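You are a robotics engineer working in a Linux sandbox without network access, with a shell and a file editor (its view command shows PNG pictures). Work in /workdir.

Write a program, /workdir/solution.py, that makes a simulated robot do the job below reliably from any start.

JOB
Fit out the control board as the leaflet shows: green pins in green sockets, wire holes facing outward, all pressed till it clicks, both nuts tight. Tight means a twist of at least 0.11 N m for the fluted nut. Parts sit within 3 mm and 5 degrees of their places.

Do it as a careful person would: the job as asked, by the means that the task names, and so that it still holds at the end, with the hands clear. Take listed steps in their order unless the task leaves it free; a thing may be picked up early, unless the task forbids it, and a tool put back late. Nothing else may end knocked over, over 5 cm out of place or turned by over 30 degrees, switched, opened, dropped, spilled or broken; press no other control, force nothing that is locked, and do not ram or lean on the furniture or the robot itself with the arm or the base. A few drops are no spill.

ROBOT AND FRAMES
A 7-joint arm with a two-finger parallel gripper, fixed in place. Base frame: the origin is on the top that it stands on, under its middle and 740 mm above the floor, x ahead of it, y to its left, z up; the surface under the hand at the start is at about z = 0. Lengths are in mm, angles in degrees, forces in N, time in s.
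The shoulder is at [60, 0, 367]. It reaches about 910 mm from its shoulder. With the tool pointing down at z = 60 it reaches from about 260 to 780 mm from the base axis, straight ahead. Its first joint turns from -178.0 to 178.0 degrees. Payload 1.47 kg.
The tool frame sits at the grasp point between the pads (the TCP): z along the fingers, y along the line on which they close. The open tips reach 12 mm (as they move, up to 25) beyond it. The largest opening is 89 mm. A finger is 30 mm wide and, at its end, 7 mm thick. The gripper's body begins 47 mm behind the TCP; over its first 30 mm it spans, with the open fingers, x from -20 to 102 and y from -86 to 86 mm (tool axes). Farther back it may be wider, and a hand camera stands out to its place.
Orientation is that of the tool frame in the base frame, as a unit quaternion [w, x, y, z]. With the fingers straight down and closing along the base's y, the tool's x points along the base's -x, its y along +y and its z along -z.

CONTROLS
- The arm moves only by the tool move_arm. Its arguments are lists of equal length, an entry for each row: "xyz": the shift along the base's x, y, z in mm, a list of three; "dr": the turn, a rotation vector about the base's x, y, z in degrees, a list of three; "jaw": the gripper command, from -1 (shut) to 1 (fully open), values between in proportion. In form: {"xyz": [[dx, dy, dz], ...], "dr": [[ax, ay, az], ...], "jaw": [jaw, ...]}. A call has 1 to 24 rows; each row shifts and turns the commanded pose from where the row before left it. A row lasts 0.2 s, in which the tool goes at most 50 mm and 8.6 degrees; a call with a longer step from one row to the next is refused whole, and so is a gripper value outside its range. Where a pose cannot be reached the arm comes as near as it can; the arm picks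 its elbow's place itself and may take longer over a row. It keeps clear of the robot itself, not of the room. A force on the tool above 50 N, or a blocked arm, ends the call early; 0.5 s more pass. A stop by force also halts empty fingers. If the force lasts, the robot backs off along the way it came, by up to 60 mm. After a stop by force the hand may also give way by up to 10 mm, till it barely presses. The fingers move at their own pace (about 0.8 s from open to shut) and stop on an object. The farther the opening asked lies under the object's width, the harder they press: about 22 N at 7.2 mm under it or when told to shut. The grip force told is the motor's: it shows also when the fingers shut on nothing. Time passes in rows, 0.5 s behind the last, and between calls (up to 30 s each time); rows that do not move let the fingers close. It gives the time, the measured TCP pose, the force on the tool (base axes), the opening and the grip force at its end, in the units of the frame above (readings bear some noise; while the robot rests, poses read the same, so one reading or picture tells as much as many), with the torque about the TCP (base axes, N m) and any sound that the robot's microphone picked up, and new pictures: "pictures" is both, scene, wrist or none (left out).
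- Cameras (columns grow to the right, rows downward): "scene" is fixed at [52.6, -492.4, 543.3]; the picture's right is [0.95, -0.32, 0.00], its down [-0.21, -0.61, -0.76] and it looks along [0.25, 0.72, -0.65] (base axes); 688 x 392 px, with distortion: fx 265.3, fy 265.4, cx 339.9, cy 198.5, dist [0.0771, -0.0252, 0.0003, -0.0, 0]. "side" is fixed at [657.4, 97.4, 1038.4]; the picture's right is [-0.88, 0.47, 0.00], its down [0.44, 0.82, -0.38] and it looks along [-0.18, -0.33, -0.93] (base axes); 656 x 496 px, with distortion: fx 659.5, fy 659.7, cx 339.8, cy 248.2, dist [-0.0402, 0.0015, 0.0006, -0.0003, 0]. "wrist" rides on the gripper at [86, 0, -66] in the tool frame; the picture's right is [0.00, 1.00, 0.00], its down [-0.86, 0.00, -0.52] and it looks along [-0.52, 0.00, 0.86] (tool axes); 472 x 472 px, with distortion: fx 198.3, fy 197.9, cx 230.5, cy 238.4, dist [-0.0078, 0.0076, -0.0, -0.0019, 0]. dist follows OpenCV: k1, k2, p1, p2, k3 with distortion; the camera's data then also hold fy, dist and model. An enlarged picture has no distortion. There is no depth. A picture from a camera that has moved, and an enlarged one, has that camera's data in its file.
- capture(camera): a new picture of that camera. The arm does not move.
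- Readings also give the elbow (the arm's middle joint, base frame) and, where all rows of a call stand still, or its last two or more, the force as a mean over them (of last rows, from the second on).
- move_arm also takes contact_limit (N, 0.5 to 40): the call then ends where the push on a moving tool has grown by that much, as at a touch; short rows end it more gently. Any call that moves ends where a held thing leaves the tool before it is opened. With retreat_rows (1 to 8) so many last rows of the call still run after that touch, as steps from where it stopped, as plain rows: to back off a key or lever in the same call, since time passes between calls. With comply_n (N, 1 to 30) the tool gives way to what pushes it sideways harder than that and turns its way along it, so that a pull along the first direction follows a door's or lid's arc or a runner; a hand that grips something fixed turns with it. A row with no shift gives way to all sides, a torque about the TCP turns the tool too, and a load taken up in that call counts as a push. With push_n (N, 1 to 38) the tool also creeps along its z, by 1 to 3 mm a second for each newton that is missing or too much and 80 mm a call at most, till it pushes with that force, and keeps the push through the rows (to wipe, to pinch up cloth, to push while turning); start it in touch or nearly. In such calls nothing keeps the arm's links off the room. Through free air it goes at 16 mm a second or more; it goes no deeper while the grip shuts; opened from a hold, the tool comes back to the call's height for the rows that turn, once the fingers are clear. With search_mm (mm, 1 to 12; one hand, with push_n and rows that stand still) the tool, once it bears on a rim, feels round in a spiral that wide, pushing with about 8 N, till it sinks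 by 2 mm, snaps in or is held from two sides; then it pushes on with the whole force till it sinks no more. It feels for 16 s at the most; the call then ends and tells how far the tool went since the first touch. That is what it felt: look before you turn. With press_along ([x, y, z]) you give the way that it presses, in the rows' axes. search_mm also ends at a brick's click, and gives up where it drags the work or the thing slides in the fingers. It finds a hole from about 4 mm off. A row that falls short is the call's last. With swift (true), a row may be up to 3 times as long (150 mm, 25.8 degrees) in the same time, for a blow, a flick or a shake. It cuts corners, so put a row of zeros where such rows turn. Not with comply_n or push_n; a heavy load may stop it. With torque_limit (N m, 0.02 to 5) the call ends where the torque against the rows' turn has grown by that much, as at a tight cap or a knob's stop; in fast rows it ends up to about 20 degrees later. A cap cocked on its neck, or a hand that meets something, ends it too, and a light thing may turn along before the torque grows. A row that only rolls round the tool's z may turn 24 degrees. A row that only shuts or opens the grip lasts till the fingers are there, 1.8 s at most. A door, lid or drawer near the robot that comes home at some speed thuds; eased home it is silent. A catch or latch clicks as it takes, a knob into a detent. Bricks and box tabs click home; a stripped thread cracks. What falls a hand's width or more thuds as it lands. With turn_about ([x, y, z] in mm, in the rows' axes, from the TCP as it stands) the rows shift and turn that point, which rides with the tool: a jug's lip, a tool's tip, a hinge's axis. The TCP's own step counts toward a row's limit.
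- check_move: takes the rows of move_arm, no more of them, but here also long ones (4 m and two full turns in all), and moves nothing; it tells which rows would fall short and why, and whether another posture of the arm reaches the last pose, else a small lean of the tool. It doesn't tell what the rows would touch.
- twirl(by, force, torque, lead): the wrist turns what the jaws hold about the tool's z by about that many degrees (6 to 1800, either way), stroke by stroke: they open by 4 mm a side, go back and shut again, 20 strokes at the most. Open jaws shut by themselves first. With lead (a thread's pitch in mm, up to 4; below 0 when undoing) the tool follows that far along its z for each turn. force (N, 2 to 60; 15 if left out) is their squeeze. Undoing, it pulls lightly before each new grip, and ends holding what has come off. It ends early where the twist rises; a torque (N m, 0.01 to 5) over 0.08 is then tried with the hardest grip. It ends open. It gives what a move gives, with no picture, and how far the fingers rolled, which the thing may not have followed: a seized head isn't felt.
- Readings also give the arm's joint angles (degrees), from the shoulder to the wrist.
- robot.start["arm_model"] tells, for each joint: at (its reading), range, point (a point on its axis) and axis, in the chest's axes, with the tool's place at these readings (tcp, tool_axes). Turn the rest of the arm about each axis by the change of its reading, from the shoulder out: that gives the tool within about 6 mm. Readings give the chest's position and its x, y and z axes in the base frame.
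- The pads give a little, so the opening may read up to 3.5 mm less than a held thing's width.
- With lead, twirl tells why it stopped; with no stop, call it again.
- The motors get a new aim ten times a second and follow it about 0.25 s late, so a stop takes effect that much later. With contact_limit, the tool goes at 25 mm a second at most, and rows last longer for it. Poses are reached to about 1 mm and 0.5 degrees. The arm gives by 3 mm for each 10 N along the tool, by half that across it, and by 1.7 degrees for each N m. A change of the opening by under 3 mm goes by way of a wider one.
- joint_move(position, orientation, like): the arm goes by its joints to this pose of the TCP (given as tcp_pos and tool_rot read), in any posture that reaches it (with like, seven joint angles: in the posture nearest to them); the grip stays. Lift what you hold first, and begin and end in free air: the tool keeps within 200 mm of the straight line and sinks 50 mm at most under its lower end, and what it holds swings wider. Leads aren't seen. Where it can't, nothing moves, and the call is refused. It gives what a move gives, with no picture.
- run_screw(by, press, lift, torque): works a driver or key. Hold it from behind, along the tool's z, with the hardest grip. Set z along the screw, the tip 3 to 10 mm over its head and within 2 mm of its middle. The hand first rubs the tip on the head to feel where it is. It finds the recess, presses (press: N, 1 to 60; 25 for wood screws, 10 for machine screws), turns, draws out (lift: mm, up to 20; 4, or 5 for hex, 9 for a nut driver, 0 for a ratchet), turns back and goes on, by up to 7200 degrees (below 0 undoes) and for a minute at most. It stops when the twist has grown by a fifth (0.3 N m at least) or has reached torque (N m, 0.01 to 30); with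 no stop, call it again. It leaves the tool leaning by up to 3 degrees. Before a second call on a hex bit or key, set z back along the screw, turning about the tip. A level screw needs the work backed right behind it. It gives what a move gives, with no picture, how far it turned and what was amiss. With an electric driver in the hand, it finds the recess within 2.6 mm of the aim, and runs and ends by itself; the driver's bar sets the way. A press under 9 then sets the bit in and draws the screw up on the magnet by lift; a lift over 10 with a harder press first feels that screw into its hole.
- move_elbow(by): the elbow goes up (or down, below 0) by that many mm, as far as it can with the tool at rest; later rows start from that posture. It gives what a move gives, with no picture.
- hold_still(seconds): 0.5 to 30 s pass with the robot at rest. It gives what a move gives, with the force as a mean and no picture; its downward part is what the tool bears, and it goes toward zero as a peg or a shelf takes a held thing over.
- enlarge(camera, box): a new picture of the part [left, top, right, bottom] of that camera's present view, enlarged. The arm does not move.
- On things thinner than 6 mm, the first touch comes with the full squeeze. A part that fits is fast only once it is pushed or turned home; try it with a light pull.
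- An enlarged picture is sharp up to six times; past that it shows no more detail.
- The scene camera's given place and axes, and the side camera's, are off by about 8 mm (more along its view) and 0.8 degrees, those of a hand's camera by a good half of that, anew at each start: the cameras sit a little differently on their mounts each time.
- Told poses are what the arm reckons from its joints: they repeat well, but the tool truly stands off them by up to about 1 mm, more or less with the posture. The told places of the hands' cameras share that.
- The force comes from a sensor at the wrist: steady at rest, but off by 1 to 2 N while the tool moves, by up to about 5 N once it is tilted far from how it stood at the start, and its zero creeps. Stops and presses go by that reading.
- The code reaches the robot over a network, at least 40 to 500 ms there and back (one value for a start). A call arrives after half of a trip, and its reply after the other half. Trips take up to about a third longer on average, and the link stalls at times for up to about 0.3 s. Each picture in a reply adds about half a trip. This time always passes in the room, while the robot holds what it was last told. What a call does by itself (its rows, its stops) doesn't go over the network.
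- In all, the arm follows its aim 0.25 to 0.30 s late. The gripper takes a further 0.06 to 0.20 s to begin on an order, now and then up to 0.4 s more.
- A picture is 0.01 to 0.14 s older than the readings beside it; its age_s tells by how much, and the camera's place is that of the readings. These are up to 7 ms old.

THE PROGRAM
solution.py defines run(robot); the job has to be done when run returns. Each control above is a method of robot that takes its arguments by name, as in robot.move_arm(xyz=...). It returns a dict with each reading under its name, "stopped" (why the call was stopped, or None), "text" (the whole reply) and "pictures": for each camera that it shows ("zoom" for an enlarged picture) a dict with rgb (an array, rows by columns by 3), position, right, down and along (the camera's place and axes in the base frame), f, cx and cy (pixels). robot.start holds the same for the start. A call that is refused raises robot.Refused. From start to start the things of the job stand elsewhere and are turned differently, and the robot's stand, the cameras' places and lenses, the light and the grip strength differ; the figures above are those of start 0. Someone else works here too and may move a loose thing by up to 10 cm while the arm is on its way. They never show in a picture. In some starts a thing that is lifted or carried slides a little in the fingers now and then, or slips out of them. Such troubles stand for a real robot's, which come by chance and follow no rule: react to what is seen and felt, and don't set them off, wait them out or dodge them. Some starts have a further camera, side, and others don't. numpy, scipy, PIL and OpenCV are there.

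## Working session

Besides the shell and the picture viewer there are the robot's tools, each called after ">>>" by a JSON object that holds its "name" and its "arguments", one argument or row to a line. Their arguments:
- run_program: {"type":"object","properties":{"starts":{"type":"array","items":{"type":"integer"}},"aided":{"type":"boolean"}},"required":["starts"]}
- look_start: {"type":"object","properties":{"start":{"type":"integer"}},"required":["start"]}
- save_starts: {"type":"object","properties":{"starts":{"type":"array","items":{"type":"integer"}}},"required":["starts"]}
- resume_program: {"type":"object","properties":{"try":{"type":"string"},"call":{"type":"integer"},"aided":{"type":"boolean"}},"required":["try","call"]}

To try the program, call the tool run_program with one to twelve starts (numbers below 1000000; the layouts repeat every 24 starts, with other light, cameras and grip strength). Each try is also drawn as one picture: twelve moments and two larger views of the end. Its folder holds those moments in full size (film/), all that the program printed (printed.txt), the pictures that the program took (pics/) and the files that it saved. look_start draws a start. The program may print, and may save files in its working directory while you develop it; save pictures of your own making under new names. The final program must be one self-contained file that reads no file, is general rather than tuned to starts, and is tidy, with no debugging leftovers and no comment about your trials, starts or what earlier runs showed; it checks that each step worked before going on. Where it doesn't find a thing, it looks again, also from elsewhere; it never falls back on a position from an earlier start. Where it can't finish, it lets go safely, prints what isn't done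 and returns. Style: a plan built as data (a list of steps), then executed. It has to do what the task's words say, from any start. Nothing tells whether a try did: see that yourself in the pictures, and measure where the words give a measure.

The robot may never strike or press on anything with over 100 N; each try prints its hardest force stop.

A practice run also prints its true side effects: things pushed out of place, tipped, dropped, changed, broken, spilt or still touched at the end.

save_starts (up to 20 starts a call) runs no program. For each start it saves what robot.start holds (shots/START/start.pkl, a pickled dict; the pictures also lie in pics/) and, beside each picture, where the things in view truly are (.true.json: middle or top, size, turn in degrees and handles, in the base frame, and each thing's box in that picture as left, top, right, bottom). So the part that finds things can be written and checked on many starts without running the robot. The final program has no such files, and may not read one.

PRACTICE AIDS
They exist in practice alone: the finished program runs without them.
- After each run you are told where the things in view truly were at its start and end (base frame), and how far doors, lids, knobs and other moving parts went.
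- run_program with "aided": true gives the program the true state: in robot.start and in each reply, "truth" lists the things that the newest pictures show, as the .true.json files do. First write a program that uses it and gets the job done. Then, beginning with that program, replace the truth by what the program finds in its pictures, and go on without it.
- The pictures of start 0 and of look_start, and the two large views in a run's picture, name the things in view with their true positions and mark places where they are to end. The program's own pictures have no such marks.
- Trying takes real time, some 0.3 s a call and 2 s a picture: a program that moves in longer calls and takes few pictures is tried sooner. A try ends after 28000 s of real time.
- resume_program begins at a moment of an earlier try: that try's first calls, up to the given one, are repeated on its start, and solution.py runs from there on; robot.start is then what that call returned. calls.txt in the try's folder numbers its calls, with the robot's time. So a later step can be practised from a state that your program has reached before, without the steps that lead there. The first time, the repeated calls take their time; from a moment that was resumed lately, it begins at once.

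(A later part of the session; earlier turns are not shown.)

>>> {"name": "run_program", "arguments": {
  "starts": [9,10,11,8],
  "aided": true
}}

```text
start 9: the program ran to its end; ended at 1727 s after 892 calls; force stops 0; side effects: none; picture: runs/022_start9/film.png
truly, at the start (base frame, mm): control board middle [530.0, -293.0, 31.0], turned -175.0 degrees; tall spacer middle [779.0, -229.0, 16.0], turned -27.0 degrees; tall spacer middle [838.0, -204.0, 16.0], turned 121.0 degrees; fan bracket middle [380.0, -291.0, 7.0], turned -90.0 degrees; axis driver middle [453.0, -119.0, 11.0], turned -113.0 degrees; axis driver middle [684.0, -220.0, 11.0], turned -137.0 degrees; axis driver middle [596.0, 0.0, 11.0], turned -92.0 degrees; extruder driver middle [655.0, -78.0, 11.0], turned 147.0 degrees; extruder driver middle [680.0, -322.0, 11.0], turned -49.0 degrees; radio module middle [652.0, -157.0, 7.0], turned 125.0 degrees; terminal block middle [283.0, -263.0, 12.0], turned 93.0 degrees; terminal block middle [560.0, -38.0, 12.0], turned -161.0 degrees; terminal block middle [263.0, -209.0, 12.0], turned 93.0 degrees; flat fuse middle [437.0, -34.0, 3.0], turned 63.0 degrees; flat fuse middle [511.0, -77.0, 3.0], turned -147.0 degrees; fluted nut middle [443.0, -161.0, 6.0], turned -36.0 degrees
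truly, at the end (base frame, mm): control board middle [528.0, -292.0, 31.0], turned -174.0 degrees; tall spacer middle [607.0, -275.0, 32.0], turned -48.0 degrees; tall spacer middle [447.0, -291.0, 32.0], turned 97.0 degrees; fan bracket middle [528.0, -282.0, 54.0], turned 6.0 degrees; axis driver middle [554.0, -280.0, 29.0], turned -174.0 degrees; axis driver middle [527.0, -282.0, 29.0], turned -174.0 degrees; axis driver middle [581.0, -277.0, 29.0], turned -174.0 degrees; extruder driver middle [500.0, -285.0, 29.0], turned -174.0 degrees; extruder driver middle [474.0, -288.0, 29.0], turned -174.0 degrees; radio module middle [452.0, -239.0, 25.0], turned -174.0 degrees; terminal block middle [566.0, -227.0, 28.0], turned -174.0 degrees; terminal block middle [596.0, -224.0, 28.0], turned -174.0 degrees; terminal block middle [536.0, -230.0, 28.0], turned -174.0 degrees; flat fuse middle [506.0, -234.0, 28.0], turned 6.0 degrees; flat fuse middle [482.0, -236.0, 29.0], turned 6.0 degrees; fluted nut middle [607.0, -274.0, 61.0], turned -54.0 degrees
driver in Z: the axis driver is not where it was expected
terminal block in IN: the green terminal block did not come up with the hand
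The board is fitted out.
real 1157 s

start 10: the program ran to its end; ended at 1823 s after 953 calls; force stops 0; side effects: none; picture: runs/022_start10/film.png
truly, at the start (base frame, mm): control board middle [426.0, -285.0, 31.0], turned 173.0 degrees; tall spacer middle [372.0, -111.0, 16.0], turned -4.0 degrees; tall spacer middle [629.0, -353.0, 16.0], turned 21.0 degrees; fan bracket middle [251.0, -296.0, 7.0], turned -87.0 degrees; axis driver middle [738.0, -279.0, 11.0], turned 24.0 degrees; axis driver middle [405.0, -33.0, 11.0], turned 56.0 degrees; axis driver middle [585.0, -317.0, 11.0], turned -107.0 degrees; extruder driver middle [720.0, -212.0, 11.0], turned -123.0 degrees; extruder driver middle [237.0, -86.0, 11.0], turned -154.0 degrees; radio module middle [583.0, -131.0, 7.0], turned 1.0 degrees; terminal block middle [332.0, -150.0, 12.0], turned 147.0 degrees; terminal block middle [570.0, -226.0, 12.0], turned 104.0 degrees; terminal block middle [340.0, -112.0, 12.0], turned 11.0 degrees; flat fuse middle [166.0, -258.0, 3.0], turned 60.0 degrees; flat fuse middle [187.0, -59.0, 3.0], turned 138.0 degrees; fluted nut middle [538.0, -108.0, 6.0], turned -145.0 degrees
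truly, at the end (base frame, mm): control board middle [425.0, -288.0, 31.0], turned 174.0 degrees; tall spacer middle [505.0, -286.0, 32.0], turned -10.0 degrees; tall spacer middle [346.0, -269.0, 32.0], turned 22.0 degrees; fan bracket middle [426.0, -278.0, 54.0], turned -6.0 degrees; axis driver middle [426.0, -278.0, 29.0], turned 174.0 degrees; axis driver middle [453.0, -281.0, 29.0], turned 174.0 degrees; axis driver middle [479.0, -284.0, 29.0], turned 174.0 degrees; extruder driver middle [399.0, -275.0, 29.0], turned 177.0 degrees; extruder driver middle [372.0, -272.0, 29.0], turned 174.0 degrees; radio module middle [361.0, -220.0, 25.0], turned 174.0 degrees; terminal block middle [475.0, -232.0, 28.0], turned 174.0 degrees; terminal block middle [505.0, -235.0, 28.0], turned 174.0 degrees; terminal block middle [445.0, -229.0, 28.0], turned 174.0 degrees; flat fuse middle [415.0, -226.0, 28.0], turned -6.0 degrees; flat fuse middle [391.0, -223.0, 28.0], turned -6.0 degrees; fluted nut middle [505.0, -286.0, 61.0], turned 146.0 degrees
The board is fitted out.
real 1248 s

start 11: the program ran to its end; ended at 1570 s after 982 calls; force stops 0; side effects: none; picture: runs/022_start11/film.png
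truly, at the start (base frame, mm): control board middle [524.0, -280.0, 31.0], turned -96.0 degrees; tall spacer middle [399.0, -336.0, 16.0], turned 45.0 degrees; tall spacer middle [804.0, -250.0, 16.0], turned 15.0 degrees; fan bracket middle [342.0, -282.0, 7.0], turned -90.0 degrees; axis driver middle [612.0, -140.0, 11.0], turned 5.0 degrees; axis driver middle [861.0, -177.0, 11.0], turned 73.0 degrees; axis driver middle [504.0, -41.0, 11.0], turned -29.0 degrees; extruder driver middle [653.0, -357.0, 11.0], turned -13.0 degrees; extruder driver middle [493.0, -121.0, 11.0], turned 109.0 degrees; radio module middle [685.0, -67.0, 7.0], turned -102.0 degrees; terminal block middle [423.0, -121.0, 12.0], turned -161.0 degrees; terminal block middle [283.0, -2.0, 12.0], turned 1.0 degrees; terminal block middle [393.0, -211.0, 12.0], turned 142.0 degrees; flat fuse middle [363.0, -93.0, 3.0], turned 109.0 degrees; flat fuse middle [169.0, -220.0, 3.0], turned -40.0 degrees; fluted nut middle [277.0, -211.0, 6.0], turned -101.0 degrees
truly, at the end (base frame, mm): control board middle [523.0, -279.0, 31.0], turned -96.0 degrees; tall spacer middle [522.0, -199.0, 32.0], turned 48.0 degrees; tall spacer middle [505.0, -357.0, 32.0], turned 168.0 degrees; fan bracket middle [514.0, -278.0, 54.0], turned -96.0 degrees; axis driver middle [516.0, -251.0, 29.0], turned -96.0 degrees; axis driver middle [514.0, -278.0, 29.0], turned -94.0 degrees; axis driver middle [519.0, -224.0, 29.0], turned -96.0 degrees; extruder driver middle [508.0, -332.0, 29.0], turned -96.0 degrees; extruder driver middle [511.0, -305.0, 29.0], turned -96.0 degrees; radio module middle [456.0, -342.0, 26.0], turned -96.0 degrees; terminal block middle [471.0, -199.0, 28.0], turned -96.0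 degrees; terminal block middle [468.0, -229.0, 28.0], turned -96.0 degrees; terminal block middle [464.0, -259.0, 28.0], turned -96.0 degrees; flat fuse middle [462.0, -288.0, 28.0], turned -96.0 degrees; flat fuse middle [459.0, -312.0, 28.0], turned -96.0 degrees; fluted nut middle [505.0, -357.0, 61.0], turned -150.0 degrees
driver in E0: the extruder driver is not where it was expected
radio module: the part did not click home
The board is fitted out.
real 1145 s

start 8: the program ran to its end; ended at 2025 s after 1350 calls; force stops 0; side effects: none; picture: runs/022_start8/film.png
truly, at the start (base frame, mm): control board middle [513.0, -300.0, 31.0], turned 174.0 degrees; tall spacer middle [744.0, -369.0, 16.0], turned -163.0 degrees; tall spacer middle [830.0, -212.0, 16.0], turned 87.0 degrees; fan bracket middle [353.0, -327.0, 7.0], turned -92.0 degrees; axis driver middle [697.0, -230.0, 11.0], turned -52.0 degrees; axis driver middle [522.0, -72.0, 11.0], turned 119.0 degrees; axis driver middle [672.0, -363.0, 11.0], turned -159.0 degrees; extruder driver middle [480.0, -147.0, 11.0], turned -173.0 degrees; extruder driver middle [592.0, -141.0, 11.0], turned -85.0 degrees; radio module middle [688.0, -189.0, 7.0], turned -93.0 degrees; terminal block middle [417.0, -431.0, 12.0], turned 132.0 degrees; terminal block middle [216.0, -269.0, 12.0], turned -128.0 degrees; terminal block middle [169.0, -279.0, 12.0], turned -125.0 degrees; flat fuse middle [468.0, -80.0, 3.0], turned -1.0 degrees; flat fuse middle [345.0, -150.0, 3.0], turned 22.0 degrees; fluted nut middle [207.0, -326.0, 6.0], turned -38.0 degrees
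truly, at the end (base frame, mm): control board middle [504.0, -291.0, 31.0], turned 173.0 degrees; tall spacer middle [585.0, -291.0, 32.0], turned 7.0 degrees; tall spacer middle [426.0, -272.0, 32.0], turned 108.0 degrees; fan bracket middle [516.0, -284.0, 62.0], turned 173.0 degrees; axis driver middle [532.0, -284.0, 29.0], turned 173.0 degrees; axis driver middle [559.0, -288.0, 29.0], turned 173.0 degrees; axis driver middle [505.0, -281.0, 29.0], turned 173.0 degrees; extruder driver middle [452.0, -275.0, 29.0], turned 173.0 degrees; extruder driver middle [479.0, -278.0, 29.0], turned 174.0 degrees; radio module middle [442.0, -222.0, 25.0], turned 172.0 degrees; terminal block middle [585.0, -239.0, 28.0], turned 173.0 degrees; terminal block middle [555.0, -236.0, 28.0], turned 174.0 degrees; terminal block middle [525.0, -232.0, 28.0], turned 173.0 degrees; flat fuse middle [496.0, -229.0, 28.0], turned -7.0 degrees; flat fuse middle [472.0, -226.0, 28.0], turned -7.0 degrees; fluted nut middle [216.0, -331.0, 6.0], turned -47.0 degrees
driver in E0: the part did not click home
radio module: the part did not click home
radio module: the radio module did not come up with the hand
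second spacer: the part has slid too far in the fingers
fan bracket: the part found no way in
first nut: the board is not where it was seen
first nut: the board is not where it was seen
first nut: the board is not where it was seen
first nut: the board is not where it was seen
first nut: the board is not where it was seen
first nut: the board is not where it was seen
first nut: the board is not where it was seen
first nut: the board is not where it was seen
first nut: the board is not where it was seen
first nut: the board is not where it was seen
Stopped: first nut failed 10 times.
Not done: first nut, second nut, fan
real 1442 s
```

```bash
cd /workdir; ls; wc -l src/*.py; ls runs | tail -20
```

```text
__pycache__
ba.py
build.py
collect.py
data
dev.py
ed.py
lg.py
lib.py
log.txt
mech.py
mont.py
ortho.py
pics
pm.py
runs
shim.py
shots
solution.py
src
start0
steps.txt
t_board.py
t_board2.py
t_cal.py
t_col.py
t_find.py
t_ins.py
t_k.py
t_map.py
t_plan.py
t_stat.py
t_steps.py
t_stereo.py
t_survey.py
t_world.py
t_x.py
tmp
   62 src/a_geom.py
   29 src/b_colour.py
   68 src/b_shape.py
  120 src/c_models.py
  110 src/d_find.py
  159 src/d_vision.py
  150 src/e_arm.py
   60 src/f_eye.py
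  102 src/g_kinds.py
  209 src/h_room.py
  275 src/i_scout.py
  236 src/j_hand.py
  255 src/k_fit.py
   47 src/l_plan.py
 1882 total
015_start1
016_start1
017_start0
017_start1
018_start0
018_start1
019_start0
019_start1
020_start0
020_start1
020_start2
020_start4
021_start5
021_start6
021_start7
021_start8
022_start10
022_start11
022_start8
022_start9
```

```bash
cd /workdir; cat src/l_plan.py src/k_fit.py
```

```text
# ---------------------------------------------------------------- the plan

def module(name, kind, socket, put=Fitter.click_on):
    return Step(name, kind, shift(*socket) @ shift(z=-6.1), 6.1, put, Fitter.press_home)


def plug(name, kind, socket, depth):
    return Step(name, kind, shift(*socket, POCKET_TOP - depth), depth, Fitter.plug_in, Fitter.press_home)


def on_studs(name, kind, place, height, put=Fitter.slip_on, fasten=None):
    return Step(name, kind, shift(*place, height), STUD_TOP - height, put, fasten)


BRACKET_MIDDLE, SPACER_TOP = np.mean(STUDS, axis=0), PCB_TOP + 31.8
BRACKET_TOP = SPACER_TOP + 8
PLAN = [
    module("driver in X", AXIS_DRIVER, DRIVER_SOCKETS[0]),
    module("driver in Y", AXIS_DRIVER, DRIVER_SOCKETS[1]),
    module("driver in Z", AXIS_DRIVER, DRIVER_SOCKETS[2]),
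    module("driver in E0", EXTRUDER_DRIVER, DRIVER_SOCKETS[3]),
    module("driver in E1", EXTRUDER_DRIVER, DRIVER_SOCKETS[4]),
    plug("terminal block in IN", GREEN_TERMINAL, TERMINAL_SOCKETS[0], 8),
    plug("terminal block in BED", GREEN_TERMINAL, TERMINAL_SOCKETS[1], 8),
    plug("terminal block in HOT", ORANGE_TERMINAL, TERMINAL_SOCKETS[2], 8),
    plug("fuse in 15A", BLUE_FUSE, FUSE_SOCKETS[0], 6.7),
    plug("fuse in 10A", RED_FUSE, FUSE_SOCKETS[1], 6.7),
    module("radio module", RADIO, RADIO_SOCKET, Fitter.plug_in),
    on_studs("first spacer", SPACER, STUDS[0], PCB_TOP),
    on_studs("second spacer", SPACER, STUDS[1], PCB_TOP),
    on_studs("fan bracket", BRACKET, BRACKET_MIDDLE, SPACER_TOP),
    on_studs("first nut", NUT, STUDS[0], BRACKET_TOP, Fitter.start_thread, Fitter.tighten),
    on_studs("second nut", NUT, STUDS[1], BRACKET_TOP, Fitter.start_thread, Fitter.tighten),
    Step("fan", FAN, shift(*BRACKET_MIDDLE, BRACKET_TOP), 5, Fitter.click_on, Fitter.press_home),
]


def run(robot):
    fitter = Fitter(robot)
    try:
        fitter.scout.survey([step.kind for step in PLAN])
        fitter.work_through(PLAN)
    except Trouble as trouble:
        print(f"Stopped: {trouble}.")
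    fitter.withdraw()
    undone = [step.name for step in fitter.still_to_do(PLAN)]
    print("Not done: " + ", ".join(undone) if undone else "The board is fitted out.")
# ---------------------------------------------------------------- fitting parts

TIGHT, THREAD_PITCH, STROKE, NUT_WIDTH = 0.15, 0.8, 160, 20.7
TRIES = 10


class Step:
    """A part to be fitted.

    seat: its pose on the board. rise: how far above that it first meets its socket or stud.
    put: brings the held part there. fasten: makes it fast once it stands there, if it needs that.
    """

    def __init__(self, name, kind, seat, rise, put, fasten=None):
        self.name, self.kind, self.seat, self.rise, self.put, self.fasten = name, kind, seat, rise, put, fasten


class Fitter(Hand):
    """Carries out the steps of the plan, and tries again where one goes wrong."""

    def line_up(self, step, seat):
        """Brings the held part to just above its place; gives the height of the TCP when it is home."""
        hold, room = self.hold, self.room
        for gap, slack, tries in ((7, 5, 1), (3, 2, 4)):
            self.check_room(room.board @ seat)
            self.check_board((room.board @ seat)[:3, 3] + step.rise * UP, max(55, hold.body.radius + 10), slack)
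            self.feel_way(hold.tool_for(room.board @ shift(z=step.rise + gap) @ seat), tries)
        return hold.tool_for(room.board @ seat)[2, 3]

    def height_left(self, seat):
        """How far the held part still is above its seat; endlessly far if it has been pushed askew."""
        if not self.arm.clicked:
            self.arm.wait()
        if self.arm.clicked:
            return 0.0
        self.check_hold()
        offset = six_of(inv(self.room.board @ seat) @ self.arm.pose @ self.hold.pose)
        return max(offset[2], 0.0) if norm(offset[:2]) < 5 and norm(offset[3:5]) < 10 else np.inf

    def lower_in(self, step, seat, force, must_click=False):
        """Lowers the held part into its socket or onto its stud and lets go.

        Feels round if it lands on the rim, and lines it up anew if that does not help.
        """
        arm = self.arm
        self.hover(self.hold.tool_for(self.room.board @ seat))
        for tries_left in (2, 1, 0):
            home = self.line_up(step, seat)
            self.lower(home - 5, force)
            if step.rise - 2 < self.height_left(seat) < np.inf:
                arm.wait(4, push_n=force, search_mm=3, press_along=[0, 0, -1])
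                if not arm.clicked:
                    self.lower(home - 5, force / 2)
            if must_click and not arm.clicked:
                self.lower(home - 7, force + 4)
            left = self.height_left(seat)
            if arm.clicked or left < step.rise - 2 and not (must_click and tries_left):
                return self.let_go(self.room.board @ shift(z=left) @ seat)
            if arm.move(shift(z=home + step.rise + 12 - arm.pose[2, 3]) @ arm.pose, pace=2, contact_limit=8):
                break
        raise Trouble("the part found no way in")

    def click_on(self, step, seat):
        self.lower_in(step, seat, 9, must_click=True)

    def plug_in(self, step, seat):
        self.lower_in(step, seat, 9)

    def slip_on(self, step, seat):
        self.lower_in(step, seat, 5)

    def press_home(self, step, thing):
        """Presses on the part's top with the fingertips, unless it has clicked already."""
        arm, body = self.arm, step.kind.body
        if arm.clicked:
            return
        opening = max(0.0, 2 * body.high[:2].min() - 16)
        thing.pose = self.room.board @ step.seat
        tops = [shift(z=body.high[2] + tip_reach(opening)) @ turn(z=yaw) @ TOOL_DOWN for yaw in (0, 180, 25, -25, 155, -155)]
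        top = next((top for top in tops if self.has_room(shift(z=3) @ thing.pose @ top, opening, opening)), None)
        if top is None:
            raise Trouble("there is no room to press the part")
        arm.grip(opening)
        self.hover(thing.pose @ top)
        self.check_board(thing.pose[:3, 3], 55, 3)
        tool = self.room.board @ step.seat @ top
        self.feel_way(shift(z=step.rise + 3) @ tool, tries=3)
        self.lower(tool[2, 3] - 7, 14)
        if not arm.clicked:
            self.lower(tool[2, 3] - 10, 20)
        self.draw_back()
        if not (arm.clicked or thing.has_clicked):
            raise Trouble("the part did not click home")

    def has_turning_room(self, tool):
        sweep = [turned_about(tool[:3, 3], z=-yaw) @ tool for yaw in range(-10, STROKE + 20, 20)]
        return self.room.posture(*sweep) is not None and all(self.has_room(pose, NUT_WIDTH + 10, NUT_WIDTH + 12) for pose in sweep)

    def turned_for_strokes(self, step, tool):
        """The nut's seat, turned so that the tool (a pose in the nut's frame) has room for whole strokes from there."""
        seats = [step.seat @ turn(z=yaw) for yaw in range(0, 360, 15)]
        seats.sort(key=lambda seat: norm(six_of(inv(self.arm.pose) @ self.room.board @ seat @ tool)[3:]))
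        seat = next((seat for seat in seats if self.has_turning_room(self.room.board @ shift(z=2) @ seat @ tool)), None)
        if seat is None:
            raise Trouble("there is no room to turn the nut")
        return seat

    def start_thread(self, step, _):
        """Sets the held nut on its stud and gives it a first turn under a light push."""
        arm, hold = self.arm, self.hold
        seat = self.turned_for_strokes(step, inv(hold.pose))
        self.hover(hold.tool_for(self.room.board @ seat))
        self.lower(self.line_up(step, seat), 3)
        if not self.is_holding():
            raise Trouble("the nut has slipped out of the fingers")
        place = self.room.board @ shift(z=step.rise - 1) @ seat
        arm.rows(np.zeros((20, 3)), [[0, 0, -STROKE / 20]] * 20, push_n=4, turn_about=((place - arm.pose)[:3, 3] * [1, 1, 0]).tolist())
        self.let_go(place @ turn(z=-STROKE))

    def tighten(self, step, thing):
        """Runs the nut down its stud till the twist has risen to what is asked."""
        grip = shift(z=4.5 + tip_reach(NUT_WIDTH)) @ TOOL_DOWN
        for _ in range(4):
            seat = self.turned_for_strokes(step, grip)
            self.arm.grip(NUT_WIDTH + 10)
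            self.hover(self.room.board @ seat @ grip)
            self.height_seen(step, thing)
            self.feel_way(shift(z=15) @ self.room.board @ seat @ grip)
            self.feel_way(self.room.board @ seat @ grip, tries=3)
            tight = self.arm.twirl(1300, TIGHT, THREAD_PITCH)
            self.draw_back()
            if tight:
                return
        raise Trouble("the nut did not get tight")

    def height_seen(self, step, thing):
        """How far above its seat the part is seen to stand."""
        room, body = self.room, step.kind.body
        self.check_board((room.board @ step.seat)[:3, 3], max(55, body.radius + 10), 3)
        seat = room.board @ step.seat
        view, others = self.look_at(body, seat), self.scene(thing)
        guesses = product((0, 4), (0, 12, 24)) if step.kind is NUT else [(0, 0)]
        best = max((sight(body, seat @ shift(z=height) @ turn(z=yaw), view, [0.3, 0.3, 2, 1, 1, 3], others) for height, yaw in guesses),
                   key=Sighting.merit)
        if best.merit() < 0.35:
            raise Trouble("the part is not seen in its place")
        return best.pose[2, 3] - seat[2, 3]

    def standing_in(self, step):
        """The loose part that is seen to stand in the step's place, unless it has been tried enough to make it fast."""
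        room, body = self.room, step.kind.body
        for thing in [thing for thing in room.loose if thing.kind is step.kind and thing.tries < 2]:
            if norm((thing.middle() - (room.board @ step.seat)[:3, 3])[:2]) < 8 and self.scout.look_down_on(thing.middle(), 60, 220):
                self.check_board(thing.middle(), 70, 5)
                self.look_again(thing, 4)
                offsets = [six_of(inv(room.board @ step.seat @ alike) @ thing.pose) for alike in step.kind.symmetries]
                if any(norm(offset[:2]) < 1.6 and norm(offset[3:5]) < 8 and abs(offset[5]) < 20 for offset in offsets):
                    return thing
        return None

    def choose(self, step):
        """The part to take for a step, and how; one that lies on the board comes first."""
        room = self.room
        things = [thing for thing in room.loose if thing.kind is step.kind]
        things = list(filter(room.is_on_board, things)) or things
        things.sort(key=lambda thing: abs(norm(thing.middle() - self.arm.kinematics.foot) - 500))
        for shunned, share, thing in product([self.shunned, ()] if self.shunned else [()], (1, 0.6), things):
            carry = Planner(room, thing, step.seat, share * step.kind.firm, shunned).first_carry()
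            if carry:
                return thing, carry
        for thing in things:
            self.lose(thing)
        if not things:
            self.lost.append(Thing(step.kind, room.board))
        raise Trouble(f"no {step.kind.name} was found that can be taken")

    def fetch(self, step):
        """Takes a part to the step's place, with a new grip on the way where that is needed."""
        for _ in range(8):
            thing, carry = self.choose(step)
            if not self.pick_up(thing, carry):
                continue
            if self.heed_pops():
                raise Trouble("a fitted part has come loose")
            if carry.goal.onward is None:
                step.put(self, step, inv(self.room.board) @ carry.goal.pose)
                return thing
            self.set_down(carry.goal.pose)
        raise Trouble("the part could not be brought into a fit grip")

    def heed_pops(self):
        """Where something was heard to come loose, the clicked parts next to the fingers count as loose again."""
        room, before = self.room, len(self.room.fitted)
        while self.arm.pops:
            fingers = KDTree(self.arm.pops.pop())
            for step in [step for step in room.fitted if step.fasten is Fitter.press_home]:
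                if fingers.query(apply(room.board @ step.seat, step.kind.body.outline))[0].min() < 5:
                    room.fitted.remove(step)
                    room.loose.append(Thing(step.kind, room.board @ step.seat, has_clicked=True))
        return len(room.fitted) < before

    def attempt(self, step):
        self.arm.clicked = False
        thing = self.standing_in(step) or self.fetch(step)
        thing.tries += 1
        if step.fasten:
            step.fasten(self, step, thing)
        thing.has_clicked |= self.arm.clicked
        if self.height_seen(step, thing) > 2.5:
            raise Trouble("the part stands too high")
        self.room.loose.remove(thing)
        self.room.fitted.append(step)
        self.shunned.clear()

    def recover(self):
        self.free_hand()
        self.scout.follow_board()
        while self.lost:
            thing = self.lost.pop()
            self.scout.seek(thing.kind, thing.middle() * [1, 1, 0])

    def still_to_do(self, plan):
        self.heed_pops()
        return [step for step in plan if step not in self.room.fitted]

    def work_through(self, plan):
        failures, upset = Counter(), False
        while self.still_to_do(plan):
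            step = self.still_to_do(plan)[0]
            try:
                if upset:
                    self.recover()
                self.attempt(step)
                upset = False
            except Trouble as trouble:
                print(f"{step.name}: {trouble}")
                self.shunned.append(self.aim)
                failures[step], upset = failures[step] + 1, True
                if failures[step] == TRIES:
                    raise Trouble(f"{step.name} failed {TRIES} times") from trouble

    def withdraw(self):
        """Leaves the hand empty and clear of the board."""
        for _ in range(3):
            try:
                self.free_hand()
                return self.scout.travel(self.scout.station(self.scout.bearing, False))
            except Trouble as trouble:
                print(f"withdrawing: {trouble}")
                self.shunned.append(self.aim)
        if self.is_holding():
            self.lower(15, 2.5)
            self.let_go(self.arm.pose @ self.hold.pose)
```

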